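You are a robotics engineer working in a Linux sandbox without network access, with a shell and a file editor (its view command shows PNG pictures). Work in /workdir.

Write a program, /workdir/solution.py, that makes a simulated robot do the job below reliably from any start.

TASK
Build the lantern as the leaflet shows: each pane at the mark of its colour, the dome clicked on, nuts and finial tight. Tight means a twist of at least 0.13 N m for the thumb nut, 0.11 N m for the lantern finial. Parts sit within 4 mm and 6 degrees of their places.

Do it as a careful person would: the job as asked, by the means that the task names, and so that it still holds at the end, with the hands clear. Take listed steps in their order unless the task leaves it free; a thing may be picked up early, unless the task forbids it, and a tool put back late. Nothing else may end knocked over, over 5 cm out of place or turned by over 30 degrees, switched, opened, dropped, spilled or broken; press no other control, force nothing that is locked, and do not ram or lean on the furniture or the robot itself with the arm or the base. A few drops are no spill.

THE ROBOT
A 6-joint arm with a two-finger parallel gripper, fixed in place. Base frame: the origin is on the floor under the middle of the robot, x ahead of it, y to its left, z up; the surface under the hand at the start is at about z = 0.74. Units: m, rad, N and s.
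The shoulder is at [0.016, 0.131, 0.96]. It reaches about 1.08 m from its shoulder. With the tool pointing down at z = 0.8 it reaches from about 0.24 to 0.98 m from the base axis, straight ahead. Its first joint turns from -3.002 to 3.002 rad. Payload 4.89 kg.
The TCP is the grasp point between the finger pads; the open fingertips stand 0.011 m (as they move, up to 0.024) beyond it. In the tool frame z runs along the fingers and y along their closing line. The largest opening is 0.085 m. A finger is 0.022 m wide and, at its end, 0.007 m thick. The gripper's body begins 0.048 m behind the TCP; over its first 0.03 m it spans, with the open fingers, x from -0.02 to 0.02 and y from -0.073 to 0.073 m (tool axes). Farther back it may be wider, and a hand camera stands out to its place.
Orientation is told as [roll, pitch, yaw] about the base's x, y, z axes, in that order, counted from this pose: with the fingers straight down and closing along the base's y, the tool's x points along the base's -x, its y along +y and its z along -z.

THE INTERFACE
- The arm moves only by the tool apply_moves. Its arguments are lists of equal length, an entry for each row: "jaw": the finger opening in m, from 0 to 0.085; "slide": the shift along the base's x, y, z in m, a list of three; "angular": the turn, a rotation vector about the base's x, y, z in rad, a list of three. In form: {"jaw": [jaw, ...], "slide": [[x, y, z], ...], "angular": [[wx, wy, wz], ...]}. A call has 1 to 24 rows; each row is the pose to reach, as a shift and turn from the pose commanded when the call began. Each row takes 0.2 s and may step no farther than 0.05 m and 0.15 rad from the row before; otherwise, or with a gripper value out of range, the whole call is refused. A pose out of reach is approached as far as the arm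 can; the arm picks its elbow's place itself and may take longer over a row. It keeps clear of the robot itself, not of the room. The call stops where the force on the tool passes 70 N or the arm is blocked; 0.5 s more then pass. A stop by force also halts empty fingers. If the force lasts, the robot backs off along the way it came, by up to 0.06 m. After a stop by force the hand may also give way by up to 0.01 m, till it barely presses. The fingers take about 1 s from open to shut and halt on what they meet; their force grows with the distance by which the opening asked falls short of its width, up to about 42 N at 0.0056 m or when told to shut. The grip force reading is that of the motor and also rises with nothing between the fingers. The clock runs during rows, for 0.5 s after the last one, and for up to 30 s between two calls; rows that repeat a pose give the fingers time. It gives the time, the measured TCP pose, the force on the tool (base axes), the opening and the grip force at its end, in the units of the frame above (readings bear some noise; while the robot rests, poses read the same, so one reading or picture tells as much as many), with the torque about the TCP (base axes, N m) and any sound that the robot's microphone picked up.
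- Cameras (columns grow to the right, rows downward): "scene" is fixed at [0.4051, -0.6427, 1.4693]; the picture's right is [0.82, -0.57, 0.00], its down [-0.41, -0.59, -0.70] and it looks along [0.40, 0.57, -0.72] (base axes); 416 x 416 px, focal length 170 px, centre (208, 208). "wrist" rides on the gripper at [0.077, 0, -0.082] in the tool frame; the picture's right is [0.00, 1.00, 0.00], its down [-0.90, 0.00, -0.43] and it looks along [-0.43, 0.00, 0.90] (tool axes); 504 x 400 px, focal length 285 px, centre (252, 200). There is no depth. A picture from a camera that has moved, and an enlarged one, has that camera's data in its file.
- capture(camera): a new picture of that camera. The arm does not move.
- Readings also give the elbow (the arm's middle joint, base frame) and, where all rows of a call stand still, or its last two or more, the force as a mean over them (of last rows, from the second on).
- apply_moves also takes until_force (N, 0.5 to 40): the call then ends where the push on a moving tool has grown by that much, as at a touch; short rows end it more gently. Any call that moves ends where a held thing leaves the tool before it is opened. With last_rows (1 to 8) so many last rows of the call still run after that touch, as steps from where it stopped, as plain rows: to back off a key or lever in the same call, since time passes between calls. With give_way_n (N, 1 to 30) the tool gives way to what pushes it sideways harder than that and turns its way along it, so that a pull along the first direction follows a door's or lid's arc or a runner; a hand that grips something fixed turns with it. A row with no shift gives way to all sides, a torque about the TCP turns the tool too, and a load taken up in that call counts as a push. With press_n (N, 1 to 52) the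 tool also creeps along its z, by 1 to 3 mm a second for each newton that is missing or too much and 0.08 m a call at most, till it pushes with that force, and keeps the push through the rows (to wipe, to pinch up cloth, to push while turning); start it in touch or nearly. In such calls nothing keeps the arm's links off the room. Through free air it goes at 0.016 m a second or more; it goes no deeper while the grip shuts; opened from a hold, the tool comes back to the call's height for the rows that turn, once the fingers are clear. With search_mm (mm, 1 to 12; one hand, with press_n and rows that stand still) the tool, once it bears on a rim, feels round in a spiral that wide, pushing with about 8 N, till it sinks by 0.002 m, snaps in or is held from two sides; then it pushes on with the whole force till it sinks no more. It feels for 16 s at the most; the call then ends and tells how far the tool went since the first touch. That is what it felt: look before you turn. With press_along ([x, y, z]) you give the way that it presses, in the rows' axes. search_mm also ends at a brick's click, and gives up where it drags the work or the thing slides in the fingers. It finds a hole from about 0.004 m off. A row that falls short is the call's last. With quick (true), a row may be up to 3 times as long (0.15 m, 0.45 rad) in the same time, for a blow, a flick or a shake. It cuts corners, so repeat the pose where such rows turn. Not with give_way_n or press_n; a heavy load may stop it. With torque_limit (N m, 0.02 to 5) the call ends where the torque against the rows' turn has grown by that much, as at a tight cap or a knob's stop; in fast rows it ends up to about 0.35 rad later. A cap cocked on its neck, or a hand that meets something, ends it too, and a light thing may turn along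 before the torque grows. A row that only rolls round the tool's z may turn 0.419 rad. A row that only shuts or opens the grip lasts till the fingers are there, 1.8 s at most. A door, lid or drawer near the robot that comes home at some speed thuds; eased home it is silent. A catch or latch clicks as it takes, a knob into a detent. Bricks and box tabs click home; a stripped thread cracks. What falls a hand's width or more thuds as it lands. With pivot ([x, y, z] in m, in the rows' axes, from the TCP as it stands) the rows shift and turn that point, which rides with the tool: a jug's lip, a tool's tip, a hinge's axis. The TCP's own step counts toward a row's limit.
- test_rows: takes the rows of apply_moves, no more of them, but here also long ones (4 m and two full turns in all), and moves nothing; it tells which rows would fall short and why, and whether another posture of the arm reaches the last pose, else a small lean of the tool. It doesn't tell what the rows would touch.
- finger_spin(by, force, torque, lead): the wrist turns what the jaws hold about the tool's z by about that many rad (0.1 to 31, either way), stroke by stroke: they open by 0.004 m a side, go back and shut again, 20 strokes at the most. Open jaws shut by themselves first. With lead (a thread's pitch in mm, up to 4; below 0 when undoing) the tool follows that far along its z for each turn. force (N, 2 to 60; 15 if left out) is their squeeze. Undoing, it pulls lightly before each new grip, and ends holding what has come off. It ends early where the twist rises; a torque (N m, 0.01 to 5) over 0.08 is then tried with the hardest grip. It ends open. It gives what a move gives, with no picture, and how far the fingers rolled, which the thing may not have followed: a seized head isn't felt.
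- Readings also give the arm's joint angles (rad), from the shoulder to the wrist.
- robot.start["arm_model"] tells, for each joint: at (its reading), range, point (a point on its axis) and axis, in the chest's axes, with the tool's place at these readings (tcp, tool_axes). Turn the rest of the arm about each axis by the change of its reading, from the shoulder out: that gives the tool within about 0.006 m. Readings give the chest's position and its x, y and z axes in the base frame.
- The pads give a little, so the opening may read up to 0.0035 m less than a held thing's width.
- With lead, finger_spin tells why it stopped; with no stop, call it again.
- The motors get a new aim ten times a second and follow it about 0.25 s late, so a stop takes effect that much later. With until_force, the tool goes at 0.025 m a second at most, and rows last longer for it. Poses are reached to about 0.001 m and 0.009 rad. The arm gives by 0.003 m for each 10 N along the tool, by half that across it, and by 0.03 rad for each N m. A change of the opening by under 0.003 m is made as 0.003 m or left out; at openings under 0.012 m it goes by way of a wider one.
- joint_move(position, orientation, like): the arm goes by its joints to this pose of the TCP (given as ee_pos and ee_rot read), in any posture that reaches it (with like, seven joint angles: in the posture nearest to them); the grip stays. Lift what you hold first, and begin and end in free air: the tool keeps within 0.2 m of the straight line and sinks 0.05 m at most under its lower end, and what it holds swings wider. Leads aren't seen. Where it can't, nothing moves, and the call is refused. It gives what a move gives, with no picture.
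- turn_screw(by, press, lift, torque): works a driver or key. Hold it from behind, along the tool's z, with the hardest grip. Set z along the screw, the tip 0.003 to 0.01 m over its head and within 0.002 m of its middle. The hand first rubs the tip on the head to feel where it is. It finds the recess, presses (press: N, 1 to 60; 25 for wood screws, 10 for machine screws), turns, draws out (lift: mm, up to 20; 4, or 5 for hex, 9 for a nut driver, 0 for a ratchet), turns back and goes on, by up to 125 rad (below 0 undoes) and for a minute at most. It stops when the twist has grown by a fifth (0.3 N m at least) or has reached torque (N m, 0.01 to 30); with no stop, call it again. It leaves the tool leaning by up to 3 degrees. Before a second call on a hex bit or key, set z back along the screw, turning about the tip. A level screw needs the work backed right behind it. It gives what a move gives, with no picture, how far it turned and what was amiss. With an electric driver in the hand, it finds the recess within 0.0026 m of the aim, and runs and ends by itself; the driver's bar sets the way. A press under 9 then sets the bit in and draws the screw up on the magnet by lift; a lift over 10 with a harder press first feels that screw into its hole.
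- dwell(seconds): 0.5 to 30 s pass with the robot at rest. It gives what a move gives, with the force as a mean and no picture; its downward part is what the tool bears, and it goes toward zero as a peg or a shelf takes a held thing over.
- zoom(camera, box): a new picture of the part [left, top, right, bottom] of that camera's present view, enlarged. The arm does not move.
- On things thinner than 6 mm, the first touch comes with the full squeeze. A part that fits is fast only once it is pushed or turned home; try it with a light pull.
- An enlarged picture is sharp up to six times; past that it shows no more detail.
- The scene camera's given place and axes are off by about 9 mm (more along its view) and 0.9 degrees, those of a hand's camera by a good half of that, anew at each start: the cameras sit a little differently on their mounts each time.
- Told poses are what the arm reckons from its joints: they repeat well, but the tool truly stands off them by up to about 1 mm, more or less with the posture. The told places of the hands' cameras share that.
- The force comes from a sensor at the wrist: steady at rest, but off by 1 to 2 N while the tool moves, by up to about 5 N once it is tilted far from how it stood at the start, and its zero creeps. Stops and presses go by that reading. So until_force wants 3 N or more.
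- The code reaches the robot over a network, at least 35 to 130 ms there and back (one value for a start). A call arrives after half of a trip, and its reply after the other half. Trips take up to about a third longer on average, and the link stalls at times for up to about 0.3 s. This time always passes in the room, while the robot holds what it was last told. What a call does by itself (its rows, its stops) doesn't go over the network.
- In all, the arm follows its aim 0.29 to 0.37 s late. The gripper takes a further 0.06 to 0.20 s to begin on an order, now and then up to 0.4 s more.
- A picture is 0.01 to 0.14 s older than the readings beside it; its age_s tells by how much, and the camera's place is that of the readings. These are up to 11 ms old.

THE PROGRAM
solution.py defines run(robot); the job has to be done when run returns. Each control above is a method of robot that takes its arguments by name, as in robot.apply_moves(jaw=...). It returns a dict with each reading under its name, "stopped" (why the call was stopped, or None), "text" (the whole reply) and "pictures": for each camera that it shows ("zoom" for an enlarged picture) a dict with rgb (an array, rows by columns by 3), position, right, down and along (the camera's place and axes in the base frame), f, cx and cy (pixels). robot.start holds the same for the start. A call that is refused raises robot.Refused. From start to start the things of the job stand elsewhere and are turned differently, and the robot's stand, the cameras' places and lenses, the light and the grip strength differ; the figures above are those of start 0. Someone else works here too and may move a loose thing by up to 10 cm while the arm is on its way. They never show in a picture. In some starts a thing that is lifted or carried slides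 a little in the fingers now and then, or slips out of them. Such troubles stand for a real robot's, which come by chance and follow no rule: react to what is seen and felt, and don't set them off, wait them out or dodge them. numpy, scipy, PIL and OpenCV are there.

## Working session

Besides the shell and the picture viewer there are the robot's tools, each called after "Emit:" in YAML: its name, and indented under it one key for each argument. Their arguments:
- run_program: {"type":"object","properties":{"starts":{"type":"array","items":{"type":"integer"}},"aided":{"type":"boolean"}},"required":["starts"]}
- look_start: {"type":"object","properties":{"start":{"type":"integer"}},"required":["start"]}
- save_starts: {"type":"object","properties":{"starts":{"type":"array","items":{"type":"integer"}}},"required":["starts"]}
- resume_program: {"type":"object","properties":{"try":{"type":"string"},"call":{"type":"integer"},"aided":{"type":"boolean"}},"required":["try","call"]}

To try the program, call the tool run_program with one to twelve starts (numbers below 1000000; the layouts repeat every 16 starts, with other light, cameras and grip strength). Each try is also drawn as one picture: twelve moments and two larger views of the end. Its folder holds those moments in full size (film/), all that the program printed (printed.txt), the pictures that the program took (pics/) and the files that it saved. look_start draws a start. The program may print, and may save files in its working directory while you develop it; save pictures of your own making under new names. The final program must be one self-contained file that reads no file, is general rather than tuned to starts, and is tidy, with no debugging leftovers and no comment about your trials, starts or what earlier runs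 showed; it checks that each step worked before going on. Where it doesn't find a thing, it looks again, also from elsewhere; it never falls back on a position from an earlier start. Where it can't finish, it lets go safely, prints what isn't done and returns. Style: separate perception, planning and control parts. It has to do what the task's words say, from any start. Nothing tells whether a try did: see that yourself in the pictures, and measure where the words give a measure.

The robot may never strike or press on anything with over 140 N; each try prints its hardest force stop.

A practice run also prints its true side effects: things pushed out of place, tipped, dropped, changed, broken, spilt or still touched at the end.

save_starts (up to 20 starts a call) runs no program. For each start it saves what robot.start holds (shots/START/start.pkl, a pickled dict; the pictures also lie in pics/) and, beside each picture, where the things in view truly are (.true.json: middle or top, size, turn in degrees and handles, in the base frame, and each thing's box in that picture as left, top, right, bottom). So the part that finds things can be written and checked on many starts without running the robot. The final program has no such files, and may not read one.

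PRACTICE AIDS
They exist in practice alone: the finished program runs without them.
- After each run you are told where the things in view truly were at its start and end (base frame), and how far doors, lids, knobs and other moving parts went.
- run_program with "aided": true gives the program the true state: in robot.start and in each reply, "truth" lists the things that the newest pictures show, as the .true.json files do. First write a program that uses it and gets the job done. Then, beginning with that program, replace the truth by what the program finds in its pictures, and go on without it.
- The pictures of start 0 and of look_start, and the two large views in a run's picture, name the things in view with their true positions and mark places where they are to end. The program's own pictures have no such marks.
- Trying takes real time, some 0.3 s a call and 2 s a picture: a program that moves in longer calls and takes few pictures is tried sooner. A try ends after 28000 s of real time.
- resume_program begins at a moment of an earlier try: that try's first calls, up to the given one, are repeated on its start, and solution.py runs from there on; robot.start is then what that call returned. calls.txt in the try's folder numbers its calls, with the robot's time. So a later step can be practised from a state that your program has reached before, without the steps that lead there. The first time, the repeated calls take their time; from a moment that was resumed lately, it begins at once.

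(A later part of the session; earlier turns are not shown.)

```bash
cd /workdir && cat src/a_common.py src/a_models.py src/b_view.py
```

```text
"""Builds the lantern as its leaflet shows: candle holder, candle, eight panes,
crown, four nuts, dome, bead and finial.

Parts of this file: geometry and part models, perception, planning, control,
and the steps of the job. Poses are 4 x 4 matrices in the base frame; units are
m, rad and N.
"""
import re
from dataclasses import dataclass, replace
from functools import cached_property, partial
from itertools import islice, product

import cv2
import numpy as np
from scipy import ndimage
from scipy.optimize import linear_sum_assignment
from scipy.spatial import ConvexHull, cKDTree
from scipy.spatial.transform import Rotation

MM = 1e-3
DEG = np.pi / 180
UP = np.array([0.0, 0.0, 1.0])


class Trouble(Exception):
    """A step did not work."""


class Impasse(Exception):
    """A step did not work, and trying again would not help."""


# ======================================================================
# Geometry
# ======================================================================

def unit(v):
    return v / np.maximum(np.linalg.norm(v, axis=-1, keepdims=True), 1e-12)


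def wrap(angle, period=2 * np.pi):
    return (angle + period / 2) % period - period / 2


def level(angle):
    """The level unit vector of that bearing."""
    return np.array([np.cos(angle), np.sin(angle), 0.0])


def bearing(v):
    return np.arctan2(v[1], v[0])


def rotation(vector):
    return Rotation.from_rotvec(vector).as_matrix()


def rotation_vector(matrix):
    return Rotation.from_matrix(matrix).as_rotvec()


def rotation_between(a, b):
    """The shortest rotation vector that takes direction a to direction b."""
    axis = np.cross(a, b)
    return unit(axis) * np.arctan2(np.linalg.norm(axis), a @ b)


def pose(position=(0, 0, 0), axes=None):
    result = np.eye(4)
    result[:3, 3] = position
    if axes is not None:
        result[:3, :3] = axes
    return result


def standing(position, yaw=0.0):
    return pose(position, rotation(UP * yaw))


def shifted(p, shift):
    return pose(p[:3, 3] + shift, p[:3, :3])


def drawn_back(tool, distance):
    return shifted(tool, -distance * tool[:3, 2])


def inverse(p):
    return pose(-p[:3, :3].T @ p[:3, 3], p[:3, :3].T)


def transform(p, points):
    return np.asarray(points) @ p[:3, :3].T + p[:3, 3]


def lean_of(p):
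    """The angle between a pose's z axis and the vertical."""
    return np.arccos(np.clip(p[2, 2], -1, 1))


def blend(a, b, share):
    turn = rotation_vector(b[:3, :3] @ a[:3, :3].T)
    return pose(a[:3, 3] + share * (b[:3, 3] - a[:3, 3]), rotation(share * turn) @ a[:3, :3])


def apart(a, b):
    """How far two poses differ, with a turn counted at 0.15 m from its axis."""
    turn = rotation_vector(b[:3, :3] @ a[:3, :3].T)
    return max(np.linalg.norm(b[:3, 3] - a[:3, 3]), 0.15 * np.linalg.norm(turn))


def straight(a, b, step=0.02):
    """Poses on the straight way from a to b."""
    return [blend(a, b, share) for share in np.linspace(0, 1, 2 + int(apart(a, b) / step))]


FINGERS_DOWN = np.diag([-1.0, 1.0, -1.0])


def tool_axes(yaw, lean=0.0):
    """Fingers down at this yaw, then leant about their closing line so that
    they point ahead (away from the camera's side) by that angle."""
    return rotation(UP * yaw) @ rotation([0, -lean, 0]) @ FINGERS_DOWN


def circle(radius, z=0.0, centre=(0.0, 0.0), count=48, phase=0.0):
    a = phase + np.arange(count) * 2 * np.pi / count
    return np.stack([centre[0] + radius * np.cos(a), centre[1] + radius * np.sin(a),
                     np.full(count, z)], axis=1)


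def box(xs, ys, zs):
    return np.array([[x, y, z] for x in xs for y in ys for z in zs], float)


def planes_of(solid):
    """The faces of a convex solid, as rows of outward normal and offset."""
    return thinned(ConvexHull(solid).equations, 1e-4)


def is_hidden(points, eye, solids_planes):
    """For each point, whether its line to the eye runs through one of these convex solids."""
    hidden = np.zeros(len(points), bool)
    for planes in solids_planes:
        outside = points @ planes[:, :3].T + planes[:, 3] + 0.15 * MM
        rate = (eye - points) @ planes[:, :3].T
        crossing = -outside / np.where(abs(rate) < 1e-9, 1e-9, rate)
        enters = np.where(rate < -1e-9, crossing, 0).max(axis=1)
        leaves = np.where(rate > -1e-9, crossing, 1).min(axis=1)
        hidden |= enters < leaves
    return hidden


def thinned(points, spacing):
    return points[np.unique(np.round(points / spacing).astype(int), axis=0, return_index=True)[1]]


# ======================================================================
# Models of the parts and of the hand
# ======================================================================

@dataclass(eq=False)
class Shape:
    """A part as a union of convex solids, with its origin in the middle of its foot."""
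    name: str
    finish: str
    solids: list
    creases: tuple = ()     # lines along which its surface folds
    windows: tuple = ()     # pairs of rims between which the background shows
    trim: tuple = ()        # solids that show in its outline but give way to a touch
    is_round: bool = True
    grip: tuple = None      # in mm: width, height of the pads' hold, how far the tips go past it
    tilts: tuple = (90 * DEG,)      # of its axis, when it has tipped over

    @cached_property
    def vertices(self):
        return np.vstack(self.solids)

    @cached_property
    def height(self):
        return self.vertices[:, 2].max()

    @cached_property
    def radius(self):
        return np.linalg.norm(self.vertices[:, :2], axis=1).max()

    @cached_property
    def planes(self):
        return [planes_of(solid) for solid in self.solids]

    @cached_property
    def surface(self):
        """Points all over the part, some 4 mm apart."""
        points = []
        for solid in self.solids:
            for a, b, c in solid[ConvexHull(solid).simplices]:
                count = 2 + int(max(np.linalg.norm(b - a), np.linalg.norm(c - a)) / (3 * MM))
                u, v = np.mgrid[0:1:count * 1j, 0:1:count * 1j].reshape(2, -1, 1)
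                points.append((a + u * (b - a) + v * (c - a))[(u + v <= 1.001)[:, 0]])
        return thinned(np.vstack(points), 4 * MM)


def turned(*pieces):
    """Solids of revolution, each from its (radius, height) pairs in mm."""
    return [np.vstack([circle(r * MM, z * MM) for r, z in piece]) for piece in pieces]


def rims(*circles, centre=(0, 0)):
    """Closed level circles from their (radius, height) in mm."""
    return [circle(r * MM, z * MM, centre, 96)[np.r_[0:96, 0]] for r, z in circles]


def slab(length_x, length_y, foot, top):
    return box((-length_x / 2, length_x / 2), (-length_y / 2, length_y / 2), (foot, top)) * MM


def disc(radius, foot, top, centre=(0, 0), count=48, phase=0.0):
    return np.vstack([circle(radius * MM, z * MM, centre, count, phase) for z in (foot, top)])


# The cage: side k faces k * 45 degrees; a post stands between each two sides,
# and every other post has a stud.
SIDE_COLOURS = ("red", "green", "yellow", "blue") * 2
FLOOR_HEIGHT = 20 * MM
POST_HEIGHT, POST_WIDTH = 122 * MM, 23 * MM
STUD_HEIGHT = 135 * MM
SLOT_RADIUS = 74.2 * MM
MARKS = ((63.8 * MM, 5.7 * MM, 16 * MM), (83.8 * MM, 3.2 * MM, 18 * MM))  # radius, half sizes
POSTS = [81.5 * MM * level((22.5 + 45 * k) * DEG) for k in range(8)]
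STUDS = POSTS[::2]
THREAD_PITCH_MM = 0.8

RACK_POCKETS = np.array([-108, -36, 36, 108]) * MM
RACK_FLOOR, RACK_HEIGHT, RACK_WALL = 8 * MM, 30 * MM, 19 * MM
CROWN_PLATE, COLLAR_RADIUS = 4 * MM, 47.5 * MM
SOCKET_DEPTH = 9 * MM
CUP_FLOOR = 50 * MM

CAGE = Shape("cage", "brass", [disc(95.8, 0, 20, count=8, phase=22.5 * DEG)]
             + [disc(10, 20, 122, post, 12) for post in POSTS], is_round=False)
STUD = Shape("stud", "steel", turned([(2.5, 0), (2.5, 31.8), (1.55, 33)]), rims((1.55, 33)))
# The sides of the crown's plate mirror the table, so its top face alone is modelled.
CROWN = Shape("crown", "brass", [disc(78, 3.7, 4, count=96), disc(49, 4, 20, count=96)]
              + [disc(9 if k % 2 else 12, 3.7, 4, post, 32) for k, post in enumerate(POSTS)],
              rims((49, 20), (46, 20)) + [rims((3.4, 4), centre=stud)[0] for stud in STUDS],
              windows=[np.split(disc(46, 0, 20, count=96), 2)], is_round=False)
RACK = Shape("rack", "wood", [slab(56, 288, 0, 8), slab(19, 288, 8, 30)], is_round=False)
RACK_LOAD = slab(12, 290, 30, 112)      # the room that a rack's panes may take
PANE = Shape("pane", "glass", [slab(4, 52, 0, 100)], is_round=False, grip=(4, 90, 12))
PANE_END_FOR_END = pose(PANE.height * UP, rotation([np.pi, 0, 0]))
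HOLDER = Shape("candle holder", "brass", turned(
    [(16.5, 0), (16.5, 11.5), (6, 18)], [(6, 18), (6, 40)], [(6, 40), (16, 46), (16, 68)]),
    rims((16.5, 11.5), (16, 68), (12.3, 68)), grip=(32, 59, 8))
CANDLE = Shape("candle", "wax", turned([(9.1, 0), (10.2, 1.6), (10.2, 54), (3, 58)]),
               rims((10.2, 54)), trim=turned([(0.75, 58), (0.75, 63.6)]), grip=(20.5, 44, 10))
NUT = Shape("thumb nut", "brass", turned([(10, 0), (10, 13), (9.2, 17), (4, 23)]),
            rims((10, 13), (4, 23)), grip=(20, 9, 6))
BEAD = Shape("bead", "green", turned([(9, 0), (14, 7), (14, 17), (9, 24)]),
             rims((9, 0), (4.4, 0), (9, 24), (4.4, 24)), grip=(28, 12, 7), tilts=(90 * DEG, 56 * DEG))
FINIAL = Shape("finial", "brass", turned([(10, 0), (12, 3), (12, 13), (7, 21)], [(7, 21), (1, 36)]),
               rims((12, 13)), grip=(24, 9, 6), tilts=(90 * DEG, 115 * DEG))
DOME = Shape("dome", "brass", turned(
    [(54.5, 0), (54.5, 12)],
    [(53, 12), (56, 19), (58.7, 30), (56.8, 37), (50.6, 48), (36, 60), (19, 68)],
    [(19, 68), (11, 76)], [(11, 76), (11, 96)], [(2.5, 96), (2.5, 127.6), (1.55, 128.8)]),
    rims((11, 96)), grip=(22, 87, 8), tilts=np.array([121, 12, 24, 36]) * DEG)
# The leaflet is an A3 sheet that leans back by 60 degrees on its stand.
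LEAFLET = Shape("leaflet", "paper", [np.vstack(
    [box((front, 80), (-210.5, 210.5), [z]) for front, z in ((-73, 0), (-80, 4), (69, 262))]) * MM], is_round=False)

SMALL_PARTS = (HOLDER, CANDLE, NUT, BEAD, FINIAL)
KIT = [CROWN, DOME, RACK, RACK, HOLDER, CANDLE, BEAD, FINIAL] + [NUT] * 4
NOMINAL_TABLE_HEIGHT = 0.74


@dataclass(eq=False)
class Thing:
    """One part and where it is."""
    shape: Shape
    pose: np.ndarray
    colour: str = None
    seat: "Thing" = None    # what carries it: a rack or the cage

    @property
    def position(self):
        return self.pose[:3, 3]

    @property
    def middle(self):
        return transform(self.pose, self.shape.height / 2 * UP)

    @property
    def vertices(self):
        return transform(self.pose, self.shape.vertices)

    @property
    def yaw(self):
        return bearing(self.pose[:3, 0])

    @property
    def upright(self):
        return lean_of(self.pose) < 20 * DEG

    @property
    def solids(self):
        return [transform(self.pose, solid) for solid in self.shape.solids]

    @property
    def root(self):
        """The thing on the table that carries this one, or this one itself."""
        return self.seat.root if self.seat else self

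    def __str__(self):
        return f"{self.colour} {self.shape.name}" if self.colour else self.shape.name


def solids_of(things):
    return [solid for thing in things for solid in thing.solids]


def surround(thing, margin):
    """Points round a thing, that far from it."""
    return np.vstack([thing.vertices + shift for shift in circle(margin, count=4)])


def pocket_pose(rack, index):
    return rack.pose @ pose([0, RACK_POCKETS[index], RACK_FLOOR])


def slot_pose(cage, side):
    angle = side * 45 * DEG
    return cage.pose @ standing(SLOT_RADIUS * level(angle) + FLOOR_HEIGHT * UP, angle)


def stud_poses(cage):
    return [cage.pose @ pose(stud + (STUD_HEIGHT - STUD.height) * UP) for stud in STUDS]


def resting(shape, point, direction, tilt):
    """The pose of a part that touches the table with its foot's middle above the point
    and its axis tilted in that direction."""
    axes = rotation(UP * direction) @ rotation([0, tilt, 0])
    return pose(point - (shape.vertices @ axes[2]).min() * UP, axes)


def tipped_ahead(at):
    """A round part's pose, spun so that its x axis points downhill like that of a resting part."""
    return at @ standing((0, 0, 0), bearing(-at[2, :2]))


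# The hand camera's nominal place in the tool frame; its axes are right, down, along.
CAMERA_MOUNT = pose([0.077, 0.0, -0.0808],
                    rotation([0, -25.49 * DEG, 0]) @ rotation(UP * 90 * DEG))
PAD_HALF_WIDTH = 11 * MM


def fingertip_depth(opening):
    """How far the fingertips stand beyond the TCP; they swing on links."""
    link = 57 * MM
    return 24 * MM - link + np.sqrt(link ** 2 - (opening / 2 - 6 * MM) ** 2)


def finger_solids(opening):
    """Pads, their backs and their links, in the tool frame."""
    y, tip = opening / 2 / MM, fingertip_depth(opening) / MM
    one_side = [
        box((-11, 11), (y, y + 7), (tip - 38, tip)),
        box((-8, 8), (y + 7, y + 14), (tip - 38, tip - 9)),
        np.vstack([box((-14, 14), (y, y + 20), [tip - 34]),
                   box((-20, 20), (0.3 * y, 62 + 0.26 * y), [-50]),
                   box((-14, 14), [56 + 0.4 * y], [-33 - 0.25 * y])])]
    return [solid * [MM, side * MM, MM] for solid in one_side for side in (-1, 1)]


# ======================================================================
# Perception
# ======================================================================

def ramp(x, zero, one):
    return np.clip((x - zero) / (one - zero), 0, 1).astype(np.float32)


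def sample(image, pixels):
    """Interpolated values of an image at an array of (column, row) places."""
    flat = np.clip(pixels.reshape(-1, 2) - 0.5, -9, 9999).astype(np.float32)
    count = len(flat)
    flat = np.vstack([flat, np.zeros((1000 - count % 1000, 2), np.float32)]).reshape(-1, 1000, 2)
    values = cv2.remap(image, flat, None, cv2.INTER_LINEAR, borderMode=cv2.BORDER_REPLICATE)
    return values.reshape((-1,) + image.shape[2:])[:count].reshape(pixels.shape[:-1] + image.shape[2:])


class Camera:
    """What is learnt about a camera: how it truly sits, and how blue it shows the table."""

    def __init__(self):
        self.correction = np.eye(4)
        self.table_blueness = 0.17

    def learn_table_colour(self, views):
        values = np.concatenate([view.blueness()[view.rgb[..., 2] > 40][::7] for view in views])
        self.table_blueness = np.median(values[values > 0.08])


class View:
    """One picture, with its geometry and its colour maps."""

    def __init__(self, picture, camera, opening=None):
        self.rgb = np.asarray(picture["rgb"], np.uint8)
        self.f, self.centre = picture["f"], np.array([picture["cx"], picture["cy"]])
        u, _, vt = np.linalg.svd(np.stack([picture[k] for k in ("right", "down", "along")], axis=1))
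        self.told = pose(picture["position"], u @ vt)
        self.size = np.array(self.rgb.shape[1::-1])
        self.camera, self.opening = camera, opening
        self.load = []      # the solids of a held part
< truncated lines 415-489 >
...) for name, values in maps.items()}

    def likeness(self, name, pixels=None):
        """How much these pixels, or all, look like the table, a part, a material or a colour: 0 to 1."""
        return (self.maps[name] if pixels is None else sample(self.maps[name], pixels)) / np.float32(255)


@dataclass
class Edges:
    """Points on a model's edges as one view should show them."""
    view: View
    points: np.ndarray      # in the base frame
    normals: np.ndarray     # outward, in the picture
    sides: tuple = None     # what is expected inside and outside the edge, if that is known
    mirrors: bool = False   # whether the inside may mirror the outside

    def where(self, keep):
        return replace(self, points=self.points[keep], normals=self.normals[keep])

    def within(self, mask):
        """The points that the mask leaves, thinned out where they crowd."""
        kept = self.where(sample(mask, self.view.project(self.points)) > 0.9)
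        cells = (self.view.project(kept.points) // 2).astype(int)
        return kept.where(np.unique(cells, axis=0, return_index=True)[1])

    def evidence(self, shifts, gap):
        """For each shift of the model, how many points have the expected two sides."""
        pixels = self.view.project(self.points + shifts[:, None])
        step = gap * self.normals
        if self.sides is None:
            left, here, right = sample(self.view.smooth(), np.stack([pixels - step, pixels, pixels + step]))
            return ramp((abs(left - here) + abs(right - here)).max(axis=2), 4, 20).sum(axis=1)
        inner, outer = self.sides
        return (self.view.likeness(inner, pixels - step) * self.view.likeness(outer, pixels + step)).sum(axis=1)

    def measure(self, reach):
        """The best edge along each normal: its pixel, and whether there is one."""
        expected = self.view.project(self.points)
        steps = np.arange(-np.ceil(reach) - 5, np.ceil(reach) + 5.1, 0.5)
        line = expected[:, None] + steps[:, None] * self.normals[:, None]
        along = self.normals[:, None, ::-1] * [1, -1]
        colours = sample(self.view.rgb.astype(np.float32), np.stack([line - along, line, line + along])).mean(axis=0)
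        slope = 2 * np.linalg.norm(ndimage.gaussian_filter1d(colours, 2, axis=1, order=1), axis=2)
        support = 1.0
        if self.sides:
            inner, outer = (ndimage.uniform_filter1d(self.view.likeness(side, line), 5, axis=1)
                            for side in self.sides)
            support = np.maximum(inner[:, 4:-16], 0.4 * self.mirrors) * outer[:, 16:-4]
        before, here, after = slope[:, 9:-11], slope[:, 10:-10], slope[:, 11:-9]
        offsets = steps[10:-10]
        is_edge = (here >= before) & (here > after) & (here > 2.5) & (support > 0.3)
        score = is_edge * support * np.sqrt(here) / (1 + (offsets / (reach + 1)) ** 2)
        best = (np.arange(len(score)), score.argmax(axis=1))
        bend = np.minimum(before[best] - 2 * here[best] + after[best], -1e-6)
        offset = offsets[best[1]] + np.clip(0.25 * (before[best] - after[best]) / bend, -0.5, 0.5)
        return expected + offset[:, None] * self.normals, is_edge[best]


class Contour:
    """The outline of a convex solid in a view."""

    def __init__(self, view, solid):
        pixels = view.project(solid)
        order = cv2.convexHull(pixels.astype(np.float32), returnPoints=False)[:, 0]
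        self.corners, self.pixels = solid[order], pixels[order]
        sides = np.roll(self.pixels, -1, axis=0) - self.pixels
        self.lengths = np.linalg.norm(sides, axis=1) + 1e-9
        self.normals = unit(sides[:, ::-1] * [1, -1])

    def contains(self, pixels):
        return (pixels @ self.normals.T < (self.pixels * self.normals).sum(axis=1)).all(axis=1)

    def samples(self, spacing):
        ends = np.cumsum(self.lengths)
        at = np.arange(spacing / 2, ends[-1], spacing)
        side = np.searchsorted(ends, at)
        left = ((ends[side] - at) / self.lengths[side])[:, None]
        following = np.roll(self.corners, -1, axis=0)
        return left * self.corners[side] + (1 - left) * following[side], self.normals[side]


CLOSE_SCALE = 1.3 / MM     # from this scale on, a picture shows creases and reflections


def edge_spacing(view, shape, at):
    return np.clip(view.scale(at[:3, 3]) * max(shape.radius, shape.height / 2) / 30, 2.0, 4.0)


def outline_edges(view, shape, at, sides=("part", "table")):
    """The silhouette of a shape."""
    spacing = edge_spacing(view, shape, at)
    contours = [Contour(view, transform(at, solid)) for solid in [*shape.solids, *shape.trim]]
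    points, normals = [], []
    for contour in contours:
        p, n = contour.samples(spacing)
        outside = view.project(p) + 0.3 * n
        keep = ~np.any([other.contains(outside) for other in contours], axis=0)
        points.append(p[keep])
        normals.append(n[keep])
    for rims in shape.windows:
        pair = [Contour(view, transform(at, rim)) for rim in rims]
        for contour, other in (pair, pair[::-1]):
            p, n = contour.samples(spacing)
            keep = other.contains(view.project(p))
            points.append(p[keep])
            normals.append(-n[keep])
    return Edges(view, np.vstack(points), np.vstack(normals), sides,
                 shape.finish == "brass" and view.scale(at[:3, 3]) > CLOSE_SCALE)


def crease_edges(view, shape, at):
    """The creases of a shape that it turns to the camera."""
    spacing = edge_spacing(view, shape, at)
    points, normals = [np.zeros((0, 3))], [np.zeros((0, 2))]
    for line in shape.creases:
        steps = np.diff(view.project(transform(at, line)), axis=0)
        marks = np.r_[0, np.cumsum(np.linalg.norm(steps, axis=1) + 1e-9)]
        count = max(6, int(marks[-1] / spacing))
        places = (np.arange(count) + 0.5) / count * marks[-1]
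        points.append(np.stack([np.interp(places, marks, line[:, k]) for k in range(3)], axis=1))
        normals.append(unit(steps[np.searchsorted(marks, places) - 1, ::-1] * [1, -1]))
    points = np.vstack(points)
    hidden = is_hidden(points, (inverse(at) @ view.pose)[:3, 3], shape.planes)
    return Edges(view, transform(at, points), np.vstack(normals)).where(~hidden)


def visible_edges(view, shape, at, blockers):
    """The silhouette and creases of a shape before any background. blockers holds the
    planes of the solids that may hide it."""
    frame = np.pad(np.ones(view.size[::-1] - 6, np.float32), 3)
    both = [outline_edges(view, shape, at, None).within(frame), crease_edges(view, shape, at).within(frame)]
    return [edges.where(~is_hidden(edges.points, view.pose[:3, 3], blockers)) for edges in both]


def mark_edges(view, at, clear):
    """The borders of the cage's marks; the yellow ones differ too little from brass."""
    result = []
    for colour, looks in (("red", "red"), ("green", "green"), ("blue", "bluish")):
        points, normals = [], []
        for side in np.flatnonzero(np.array(SIDE_COLOURS) == colour):
            for radius, half_x, half_y in MARKS:
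                mark = box((radius - half_x, radius + half_x), (-half_y, half_y), [FLOOR_HEIGHT])
                mark = transform(at @ standing((0, 0, 0), side * 45 * DEG), mark)
                p, n = Contour(view, mark).samples(2.5 * MM * view.scale(mark[0]))
                points.append(p)
                normals.append(n)
        result.append(Edges(view, np.vstack(points), np.vstack(normals), (looks, "brass")).within(clear))
    return result


def motion(twist):
    return pose(twist[3:], rotation(twist[:3]))


def solve(residuals, x, spread, tolerance, weight):
    """Robust Gauss-Newton steps. spread is how far each unknown is expected to be from
    zero; an unknown with no spread stays fixed."""
    x, free = x.copy(), np.flatnonzero(spread)
    for _ in range(4):
        r = residuals(x)
        slopes = np.stack([(residuals(x + 1e-6 * np.eye(len(x))[k]) - r) / 1e-6 for k in free], 1)
        w = weight / (1 + (r / tolerance) ** 2) ** 2
        prior = 1 / spread[free] ** 2
        x[free] -= np.linalg.solve(slopes.T @ (w[:, None] * slopes) + np.diag(prior),
                                   slopes.T @ (w * r) + prior * x[free])
    return x


@dataclass
class Fit:
    pose: np.ndarray
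    share: float    # of the model's visible edge points, those that the pictures bear out
    count: int      # and their number


def fit_edges(edges_at, start, spread, reach, frame=None):
    """Moves a model till its edges lie on those of the pictures.

    edges_at(pose) gives the model's Edges. spread holds the expected turns and shifts
    in frame (by default the base's axes at the model's origin). reach is how far the
    edges may be off at first."""
    frame = pose(start[:3, 3]) if frame is None else frame
    twist, current, share, count = np.zeros(6), start, 0.0, 0
    for distance in np.geomspace(reach, 0.7 * MM, 4):
        matches, total = [], 0
        for edges in edges_at(current):
            total += len(edges.points)
            if len(edges.points):
                scale = edges.view.scale(current[:3, 3])
                pixels, found = edges.measure(max(2.0, distance * scale))
                matches.append((edges.view, transform(inverse(current), edges.points[found]),
                                pixels[found], edges.normals[found] / max(1.0, 0.4 * MM * scale),
                                min(distance * scale, distance / (0.4 * MM))))
        found = sum(len(match[1]) for match in matches)
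        if found < 8:
            return Fit(start, 0.0, 0)

        def moved(x):
            return frame @ motion(x) @ inverse(frame) @ start

        def residuals(x):
            at = moved(x)
            return np.concatenate([((view.project(transform(at, points)) - pixels) * n).sum(axis=1)
                                   for view, points, pixels, n, _ in matches])

        tolerance = max(1.2, 0.7 * max(match[4] for match in matches))
        twist = solve(residuals, twist, np.array(spread, float), tolerance, min(1.0, 80 / found))
        current, count = moved(twist), int((abs(residuals(twist)) < 1.2).sum())
        share = count / total
    return Fit(current, share, count)


def best_shift(edges, centre, shifts, step):
    """Of these shifts, about step apart, the one that the pictures bear out best, and
    the share of the edge points that do."""
    edges = [e for e in edges if len(e.points)]
    if not edges:
        return np.zeros(3), 0.0
    votes = sum(e.evidence(shifts, max(1.5, 0.8 * step * e.view.scale(centre))) for e in edges)
    share = votes / sum(len(e.points) for e in edges)
    lengths = np.linalg.norm(shifts, axis=1)
    best = np.argmax(share - 0.02 * lengths / max(lengths.max(), step))
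    return shifts[best], share[best]


def fit_level(edges_at, guesses, radius, turns, finest=1.5 * MM):
    """Fits a model at a known height, within radius of one of the guesses."""
    step = max(radius / 6, finest)
    grid = np.arange(-round(radius / step), round(radius / step) + 1) * step
    tried = [(best_shift(edges_at(at), at[:3, 3], box(grid, grid, [0]), step), at) for at in guesses]
    (shift, _), at = max(tried, key=lambda entry: entry[0][1])
    return fit_edges(edges_at, shifted(at, shift), (0, 0, 10 * DEG * turns, 0.02, 0.02, 0), 1.5 * step + MM)


def fit_on_table(views, shape, guesses, radius, hidden_by=()):
    """Fits the best of these poses of a shape that rests on the table."""
    masks = [view.clear(hidden_by) for view in views]

    def edges_at(at):
        edges = [outline_edges(view, shape, at).within(clear) for view, clear in zip(views, masks)]
        return edges + [crease_edges(view, shape, at).within(clear) for view, clear in zip(views, masks)
                        if view.scale(at[:3, 3]) > CLOSE_SCALE]

    return fit_level(edges_at, guesses, radius, not shape.is_round or lean_of(guesses[0]) > 20 * DEG)


def fit_raised(view, shape, guess, radius, hidden_by=()):
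    """Fits a shape that may stand before other things."""
    blockers, clear = [planes_of(solid) for solid in hidden_by], view.clear()

    def edges_at(at):
        return [edges.within(clear) for edges in visible_edges(view, shape, at, blockers)]

    if shape is not STUD:
        return fit_level(edges_at, [guess], radius, not shape.is_round, 0.5 * MM)
    # A stud's thread is full of edges; its grey colour tells its outline from them.
    outline, tip = edges_at(guess)
    grid = np.arange(-radius, radius, 0.3 * MM)
    shift, _ = best_shift([outline, tip] + 2 * [replace(outline, sides=("steel", "tinted"))],
                          guess[:3, 3], box(grid, grid, [0]), 0.4 * MM)
    return fit_edges(edges_at, shifted(guess, shift), (0, 0, 0, 0.02, 0.02, 0), 0.7 * MM)


def fit_cage(views, guesses, radius, hidden_by=(), carried=()):
    """Fits the best of these poses of the cage by its marks. hidden_by holds solids
    that stay where they are, carried those that go with the cage, in its frame."""
    def edges_at(at):
        own = [transform(at, solid) for solid in CAGE.solids[1:] + list(carried)]
        return [e for view in views for e in mark_edges(view, at, view.clear(own + list(hidden_by)))]

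    return fit_level(edges_at, guesses, radius, True)


def calibrate(camera, views, cage_pose):
    """Finds how the hand camera truly sits from views of the cage from many sides.
    Returns the cage's refined pose."""
    matches = []
    for view in views:
        fit = fit_cage([view], [cage_pose @ standing((0, 0, 0), a * DEG) for a in (-3, 0, 3)], 0.02)
        clear = view.clear([transform(fit.pose, s) for s in CAGE.solids[1:]], 8 * MM)
        fit = fit_edges(lambda at: mark_edges(view, at, clear), fit.pose, [0.05] * 3 + [0.02] * 3, 2 * MM)
        parts = [(e.points, e.normals) + e.measure(2.5) for e in mark_edges(view, fit.pose, clear)
                 if len(e.points)]
        if fit.count >= 60:
            points, normals, pixels, found = (np.concatenate(p) for p in zip(*parts))
            matches.append((view, transform(inverse(fit.pose), points[found]), pixels[found], normals[found]))
    if len(matches) < len(views) - 1:
        raise Trouble("the cage's marks do not show")

    def cage_at(x):
        return pose(x[6:9]) @ cage_pose @ standing((0, 0, 0), x[9])

    def errors(x):
        return [((view.project(transform(cage_at(x), points), view.told @ motion(x[:6])) - pixels)
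                 * normals).sum(axis=1) for view, points, pixels, normals in matches]

    x, spread = np.zeros(10), np.array([0.01] * 3 + [4 * MM] * 3 + [0.02, 0.02, 0, 0.1])
    for tolerance in (50, 10, 3):
        x = solve(lambda y: np.concatenate(errors(y)), x, spread, tolerance, 0.2)
    if max(np.percentile(abs(e), 70) / view.scale(cage_pose[:3, 3])
           for e, (view, *_) in zip(errors(x), matches)) > 0.8 * MM:
        raise Trouble("the views of the cage disagree")
    camera.correction = motion(x[:6])
    return cage_at(x)
```

```bash
cd /workdir && sed -n 36,120p src/b_view.py
```

```text
        u, _, vt = np.linalg.svd(np.stack([picture[k] for k in ("right", "down", "along")], axis=1))
        self.told = pose(picture["position"], u @ vt)
        self.size = np.array(self.rgb.shape[1::-1])
        self.camera, self.opening = camera, opening
        self.load = []      # the solids of a held part

    @property
    def pose(self):
        return self.told @ self.camera.correction

    @property
    def tool(self):
        return self.told @ inverse(CAMERA_MOUNT)

    def project(self, points, camera_pose=None):
        q = transform(inverse(self.pose if camera_pose is None else camera_pose), points)
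        return self.centre + self.f * q[..., :2] / np.maximum(q[..., 2:], 5 * MM)

    def on_plane(self, pixels, z):
        rays = np.c_[(pixels - self.centre) / self.f, np.ones(len(pixels))] @ self.pose[:3, :3].T
        eye = self.pose[:3, 3]
        return eye + rays * ((z - eye[2]) / np.minimum(rays[:, 2:], -0.05))

    def scale(self, point):
        """Pixels per metre at that point."""
        return self.f / max(transform(inverse(self.pose), point)[2], 0.02)

    def cover(self, solids, margin=0):
        """The mask of the pixels that these solids hide."""
        mask = np.zeros(self.rgb.shape[:2], np.uint8)
        for solid in solids:
            corners = np.clip(self.project(solid) - 0.5, -4000, 4000).round().astype(np.int32)
            cv2.fillConvexPoly(mask, cv2.convexHull(corners), 1)
        if margin:
            mask = cv2.dilate(mask, cv2.getStructuringElement(cv2.MORPH_ELLIPSE, (2 * margin + 1,) * 2))
        return mask.astype(np.float32)

    @cached_property
    def finger_distance(self):
        """For each pixel, how many pixels it is from the fingers."""
        fingers = self.cover([transform(self.tool, solid) for solid in finger_solids(self.opening)])
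        distance = cv2.distanceTransform(1 - fingers.astype(np.uint8), cv2.DIST_L2, 3)
        return np.minimum(distance, 255).astype(np.uint8)

    def clear(self, solids=(), finger_margin=2 * MM):
        """The mask of the pixels hidden neither by the fingers and their load nor by these solids."""
        mask = 1 - self.cover(list(solids) + self.load, 2)
        mask *= self.finger_distance > min(finger_margin * self.scale(self.tool[:3, 3]), 200)
        mask[:3] = mask[-3:] = mask[:, :3] = mask[:, -3:] = 0
        return mask

    def smooth(self):
        return cv2.GaussianBlur(self.rgb.astype(np.float32), (0, 0), 0.8)

    def blueness(self):
        r, g, b = cv2.split(self.smooth())
        rest = np.maximum(r, g)
        return (b - rest) / (b + rest + 16)

    @cached_property
    def maps(self):
        r, g, b = cv2.split(self.smooth())
        blueness, usual = self.blueness(), self.camera.table_blueness
        warmth = (r - b) / (r + b + 16)
        hue = (g - b) / np.maximum(r - b, 1)    # 0 for red, 1 for yellow
        bluish = ramp(blueness, 0.25 * usual, 0.6 * usual)
        blue = ramp(blueness, 1.7 * usual, 2.1 * usual)
        green = ramp((g - r) / (g + r + 16), 0.05, 0.2) * ramp(blueness, 0.04, -0.02)
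        warm = ramp(warmth, 0.0, 0.15)
        table = bluish * (1 - blue)
        most, least = np.maximum(np.maximum(r, g), b), np.minimum(np.minimum(r, g), b)
        tinted = ramp((most - least) / (most + 16), 0.15, 0.35)
        maps = {
            "table": table, "part": 1 - table, "bluish": bluish, "blue": blue, "green": green,
            "red": ramp(warmth, 0.15, 0.3) * ramp(hue, 0.52, 0.37),
            "yellow": ramp(warmth, 0.25, 0.45) * ramp(hue, 0.55, 0.7) * (1 - green),
            "brass": warm * ramp(hue, 0.3, 0.45) * (1 - green),
            "wood": warm * (1 - green), "steel": 1 - tinted, "tinted": tinted,
            "wax": (1 - bluish) * (1 - warm) * (1 - green) * ramp(g, 35, 60)}
        return {name: (255 * values + 0.5).astype(np.uint8) for name, values in maps.items()}

    def likeness(self, name, pixels=None):
        """How much these pixels, or all, look like the table, a part, a material or a colour: 0 to 1."""
        return (self.maps[name] if pixels is None else sample(self.maps[name], pixels)) / np.float32(255)
```

```bash
cd /workdir && sed -n 1,280p src/b_find.py
```

```text
def largest_patch(mask):
    patches, _ = ndimage.label(mask)
    return patches == 1 + np.bincount(patches.ravel(), minlength=2)[1:].argmax()


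def table_outline(picture, height):
    """The corners of the table top, roughly, from the fixed camera's picture."""
    view = View(picture, Camera())
    blueness = view.blueness()
    blue = (blueness > 0.115) & (blueness < 0.3) & (view.rgb[..., 2] > 35)
    pixels = np.argwhere(largest_patch(ndimage.binary_opening(blue, np.ones((5, 5)))))[:, ::-1]
    if len(pixels) < 100:
        raise Trouble("the table does not show")
    return cv2.convexHull(view.on_plane(pixels + 0.5, height)[:, :2].astype(np.float32))


class FloorMap:
    """The table from above: where it is bare, and where no view shows it."""

    CELL = 3 * MM
    REACH = 1.35

    def __init__(self, views, height):
        self.height = height
        axis = np.arange(-self.REACH, self.REACH, self.CELL)
        self.shown, seen_bare = np.zeros((2, len(axis), len(axis)), np.uint8)
        self.warm = np.zeros(self.shown.shape, np.float32)
        for view in views:
            corners = self.cells(view.on_plane(box((0, view.size[0]), (0, view.size[1]), [0])[:, :2], height))
            (x0, y0), (x1, y1) = np.clip([corners.min(axis=0), corners.max(axis=0)], 0, len(axis))
            if x0 == x1 or y0 == y1:
                continue
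            x, y = np.meshgrid(axis[x0:x1], axis[y0:y1], indexing="ij")
            pixels = view.project(np.stack([x, y, np.full(x.shape, height + 4 * MM)], axis=-1))
            shown = sample(view.clear(finger_margin=8 * MM), pixels) > 0.9
            self.shown[x0:x1, y0:y1] += shown
            table = cv2.erode(view.likeness("table"), np.ones((3, 3)))
            seen_bare[x0:x1, y0:y1] += shown & (sample(table, pixels) > 0.6)
            self.warm[x0:x1, y0:y1] += shown * view.likeness("wood", pixels)
        self.bare = seen_bare > 0.22 * self.shown
        self.warm /= np.maximum(self.shown, 1)

    def cells(self, points):
        return np.round((np.asarray(points)[..., :2] + self.REACH) / self.CELL).astype(int)

    def point(self, cell):
        return np.r_[np.array(cell) * self.CELL - self.REACH, self.height]

    def points(self, mask):
        cells = np.argwhere(mask)
        return np.c_[cells * self.CELL - self.REACH, np.full(len(cells), self.height)]

    def at(self, grid, points):
        cells = np.clip(self.cells(points), 0, len(grid) - 1)
        return grid[cells[..., 0], cells[..., 1]]

    def footprint(self, solids, margin=0.0):
        mask = np.zeros(self.bare.shape, np.uint8)
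        for solid in filter(len, solids):
            cv2.fillConvexPoly(mask, cv2.convexHull(self.cells(solid)[:, ::-1].astype(np.int32)), 1)
        return self.distance_to(mask > 0) <= margin

    def distance_to(self, mask):
        return cv2.distanceTransform((~mask).astype(np.uint8), cv2.DIST_L2, 5) * self.CELL

    @cached_property
    def open_space(self):
        """The largest bare patch."""
        robot_foot = self.footprint([circle(0.36)])
        return largest_patch(ndimage.binary_opening(self.bare & ~robot_foot, iterations=4))

    @cached_property
    def top(self):
        return self.footprint([self.points(self.open_space)])

    @cached_property
    def inside(self):
        """How far each cell is from the table's edge."""
        return self.distance_to(~self.top)

    def covered_on(self, table, solids=()):
        """The cells of that table that something covers, other than these solids."""
        return (self.shown > 0) & ~self.bare & (table.inside > 0.01) & ~self.footprint(solids, 6 * MM)

    @cached_property
    def covered(self):
        return self.covered_on(self)

    def stencils(self, shape, yaw):
        """Averaging kernels for the inside of a shape's footprint and for the rim round it."""
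        half = int(shape.radius / self.CELL) + 6
        mask = np.zeros((2 * half + 1, 2 * half + 1), np.uint8)
        for value, solids in ((1, shape.solids), (0, [window[0] for window in shape.windows])):
            for solid in solids:
                cells = np.round(solid @ rotation(UP * yaw).T / self.CELL)[:, 1::-1] + half
                cv2.fillConvexPoly(mask, cv2.convexHull(cells.astype(np.int32)), value)
        core = cv2.erode(mask, np.ones((3, 3)))
        rim = cv2.dilate(mask, np.ones((11, 11))) - cv2.dilate(mask, np.ones((3, 3)))
        return [(kernel / kernel.sum()).astype(np.float32) for kernel in (core, rim)]

    def matches(self, shape, yaws, covered, count):
        """The poses at which a large shape's footprint best fits the covered cells."""
        cells = np.argwhere(ndimage.binary_opening(covered))
        if not len(cells) or not count:
            return []
        low, high = np.maximum(cells.min(axis=0) - 8, 0), cells.max(axis=0) + 8
        window = np.s_[low[0]:high[0], low[1]:high[1]]
        full = (covered * np.clip(0.5 + self.warm, 0, 1))[window].astype(np.float32)
        best, turn = np.zeros((2,) + full.shape, np.float32)
        for yaw in yaws:
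            core, rim = self.stencils(shape, yaw)
            inside = cv2.filter2D(full, -1, core, borderType=cv2.BORDER_CONSTANT)
            around = cv2.filter2D(covered[window].astype(np.float32), -1, rim, borderType=cv2.BORDER_CONSTANT)
            score = inside * inside * inside * (1 - around)
            turn[score > best], best = yaw, np.maximum(best, score)
        poses = []
        while len(poses) < count and best.max() > 0.2:
            x, y = np.unravel_index(best.argmax(), best.shape)
            poses.append(standing(self.point(low + (x, y)), turn[x, y]))
            best[max(x - 15, 0):x + 15, max(y - 15, 0):y + 15] = 0
        return poses

    def blobs(self, covered):
        """The middles of the covered patches that may be small parts."""
        depth = ndimage.gaussian_filter(self.distance_to(~covered), 1)
        peaks = (depth == ndimage.maximum_filter(depth, 9)) & (depth > 4 * MM) & (depth < 0.03)
        return self.points(peaks)

    @cached_property
    def walls(self):
        """Points of the walls that may stand behind the table's far edges."""
        outside = self.distance_to(self.top)
        ring = (outside > 0.04) & (outside < 0.045)
        points = self.points(ring)
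        outward = np.stack([slope[ring] for slope in np.gradient(outside)], axis=1)
        feet = thinned(points[(outward * points[:, :2]).sum(axis=1) > 0], 0.02)
        return np.vstack([feet + z * UP for z in np.arange(0, 0.8, 0.02)])

    def leaflet_pose(self):
        """Roughly where the leaflet stands, or None. It is the largest thing there, and its
        front edge is straight."""
        filled = self.top & ~self.open_space & (self.shown > 0)
        core = largest_patch(self.distance_to(~filled) > 0.055)
        if core.sum() * self.CELL ** 2 < 0.012:
            return None
        paper = filled & (self.distance_to(core) < 0.08)
        rim = self.points(paper & (self.distance_to(self.open_space) < 0.012))
        middle, lines = self.points(paper).mean(axis=0), []
        for angle in bearing(middle) + np.arange(-60, 60, 1.5) * DEG:
            counts, borders = np.histogram(rim @ level(angle), np.arange(0, middle @ level(angle), 0.012))
            lines.append((counts.max(), angle, borders[counts.argmax()] + 0.006))
        _, angle, offset = max(lines)
        front = standing(offset * level(angle) + self.height * UP, angle)
        local = transform(inverse(front), self.points(paper))
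        ends = np.percentile(local[local[:, 0] < 0.06, 1], [0, 100])
        return front @ pose([-LEAFLET.vertices[:, 0].min(), ends.mean(), 0])


def views_of(views, point, count):
    """The views that show this point best: unhidden and from close above."""
    shown = [view for view in views if sample(view.clear(finger_margin=8 * MM), view.project(point)) > 0.9]
    return sorted(shown, key=lambda view: np.linalg.norm(view.pose[:3, 3] - point))[:count]


def finish_share(views, thing):
    """How much of a thing's silhouette has the colour of its material."""
    masks = [view.cover(thing.solids) * view.clear() for view in views]
    total = sum((mask * view.likeness(thing.shape.finish)).sum() for view, mask in zip(views, masks))
    return total / max(sum(mask.sum() for mask in masks), 1)


def find_leaflet(views, floor):
    """A list with the leaflet, if it shows."""
    guess = floor.leaflet_pose()
    if guess is None:
        return []
    fit = fit_on_table(views_of(views, transform(guess, [-0.09, 0, 0]), 6), LEAFLET, [guess], 0.03)
    return [Thing(LEAFLET, fit.pose)]


def find_cage(views, floor, carried=()):
    """The cage's pose, or None."""
    for guess in floor.matches(CAGE, np.arange(0, 45, 15) * DEG, floor.covered, 3):
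        turns = [guess @ standing((0, 0, 0), a * DEG) for a in range(0, 180, 5)]
        for view in views_of(views, guess[:3, 3], 3):
            fit = fit_cage([view], turns, 0.018, carried=carried)
            if fit.share > 0.4 and fit.count > 25:
                return fit.pose
    return None


def pane_colour(view, at):
    """The colour of the pane that a view from the front shows at this pose, or None."""
    face = view.project(transform(at, box([0], np.linspace(-19, 19, 9), np.linspace(60, 90, 7)) * MM))
    shares = {colour: view.likeness(colour, face).mean() for colour in SIDE_COLOURS}
    colour = max(shares, key=shares.get)
    return colour if shares[colour] > 0.4 else None


def fit_rack(views, guess, radius, hidden_by=()):
    """Fits a rack's outline, leaving out what its panes may hide. Unless one of its ends shows,
    its place along its length stays as it was."""
    hidden_by = [transform(guess, RACK_LOAD), *hidden_by]
    turns = [guess @ standing((0, 0, 0), a * DEG) for a in (-2, 0, 2)]
    fit = fit_on_table(views, RACK, turns, radius, hidden_by)
    lengthwise, on_ends = fit.pose[:3, 1], 0
    for view in views:
        edges = outline_edges(view, RACK, fit.pose).within(view.clear(hidden_by))
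        ahead = unit(view.project(edges.points + MM * lengthwise) - view.project(edges.points))
        ends = edges.where(abs((ahead * edges.normals).sum(axis=1)) > 0.7)
        on_ends += ends.measure(1.0)[1].sum() if len(ends.points) else 0
    if on_ends < 6:
        fit.pose = shifted(fit.pose, lengthwise * (lengthwise @ (guess - fit.pose)[:3, 3]))
    return fit


def fit_crown(views, guess, radius, turns=(0, 45)):
    fits = [fit_on_table(views, CROWN, [guess @ standing((0, 0, 0), a * DEG)], radius) for a in turns]
    return max(fits, key=lambda fit: fit.share)


def fit_resting(views, shape, point, radius, hidden_by):
    """Fits a small part near a point of the table in each of the ways in which it can rest."""
    half = shape.height / 2
    fits = [fit_on_table(views, shape, [pose(point)], radius, hidden_by)]
    for tilt in shape.tilts:
        guesses = [resting(shape, point - min(shape.radius, half) * np.sin(tilt) * level(a), a, tilt)
                   for a in np.arange(0, 360, 20) * DEG]
        fit = fit_on_table(views, shape, guesses, max(half - shape.radius, radius), hidden_by)
        middle = Thing(shape, fit.pose).middle
        end_for_end = standing(middle, np.pi) @ pose(-middle) @ fit.pose
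        fits += [fit, fit_on_table(views, shape, [end_for_end], 5 * MM, hidden_by)]
    return fits


def identify(views, point, shapes, hidden_by=()):
    """Which of these small parts stands or lies at the point: (thing, score)."""
    best = (None, 0.0)
    for shape in shapes:
        if finish_share(views, Thing(Shape("", shape.finish, [disc(6, 4, 16)]), pose(point))) < 0.35:
            continue
        for fit in fit_resting(views, shape, point, 8 * MM, hidden_by):
            thing = Thing(shape, fit.pose)
            score = fit.share * min(1.0, finish_share(views, thing) / 0.6)
            if not thing.upright and shape is not FINIAL:
                score -= 0.08
            if score > best[1]:
                best = (thing, score)
    return best


def find_things(views, table, known, wanted, closer):
    """Finds parts of the wanted shapes (a list, with repeats) among what the known things
    leave unexplained. table is the map of the whole table; closer(point) gives closer
    views of a point where these leave a doubt."""
    floor, found, tried = FloorMap(views, table.height), [], []

    def unexplained():
        return floor.covered_on(table, solids_of(known + found))

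    def missing(shape):
        return wanted.count(shape) - sum(thing.shape is shape for thing in found)

    def is_new(point):
        return all(np.linalg.norm((thing.middle - point)[:2]) > 0.016 for thing in known + found)

    for shape, yaws in ((CROWN, range(0, 45, 5)), (DOME, [0]), (RACK, range(0, 180, 3))):
        for _ in range(missing(shape)):
            for guess in floor.matches(shape, np.array(yaws) * DEG, unexplained(), 3):
                near = views_of(views, guess[:3, 3], 4)
                fit = (fit_rack(near, guess, 0.012) if shape is RACK else
                       fit_crown(near, guess, 0.012) if shape is CROWN else
                       fit_on_table(near, shape, [guess], 0.012))
                if fit.share > 0.4:
                    found.append(Thing(shape, fit.pose))
                    break

    tall = solids_of(known + found) + [transform(t.pose, RACK_LOAD) for t in known + found if t.shape is RACK]
    for _ in range(2):      # of two parts that touch, one may show only once the other is known
        small = list(filter(missing, SMALL_PARTS))
```

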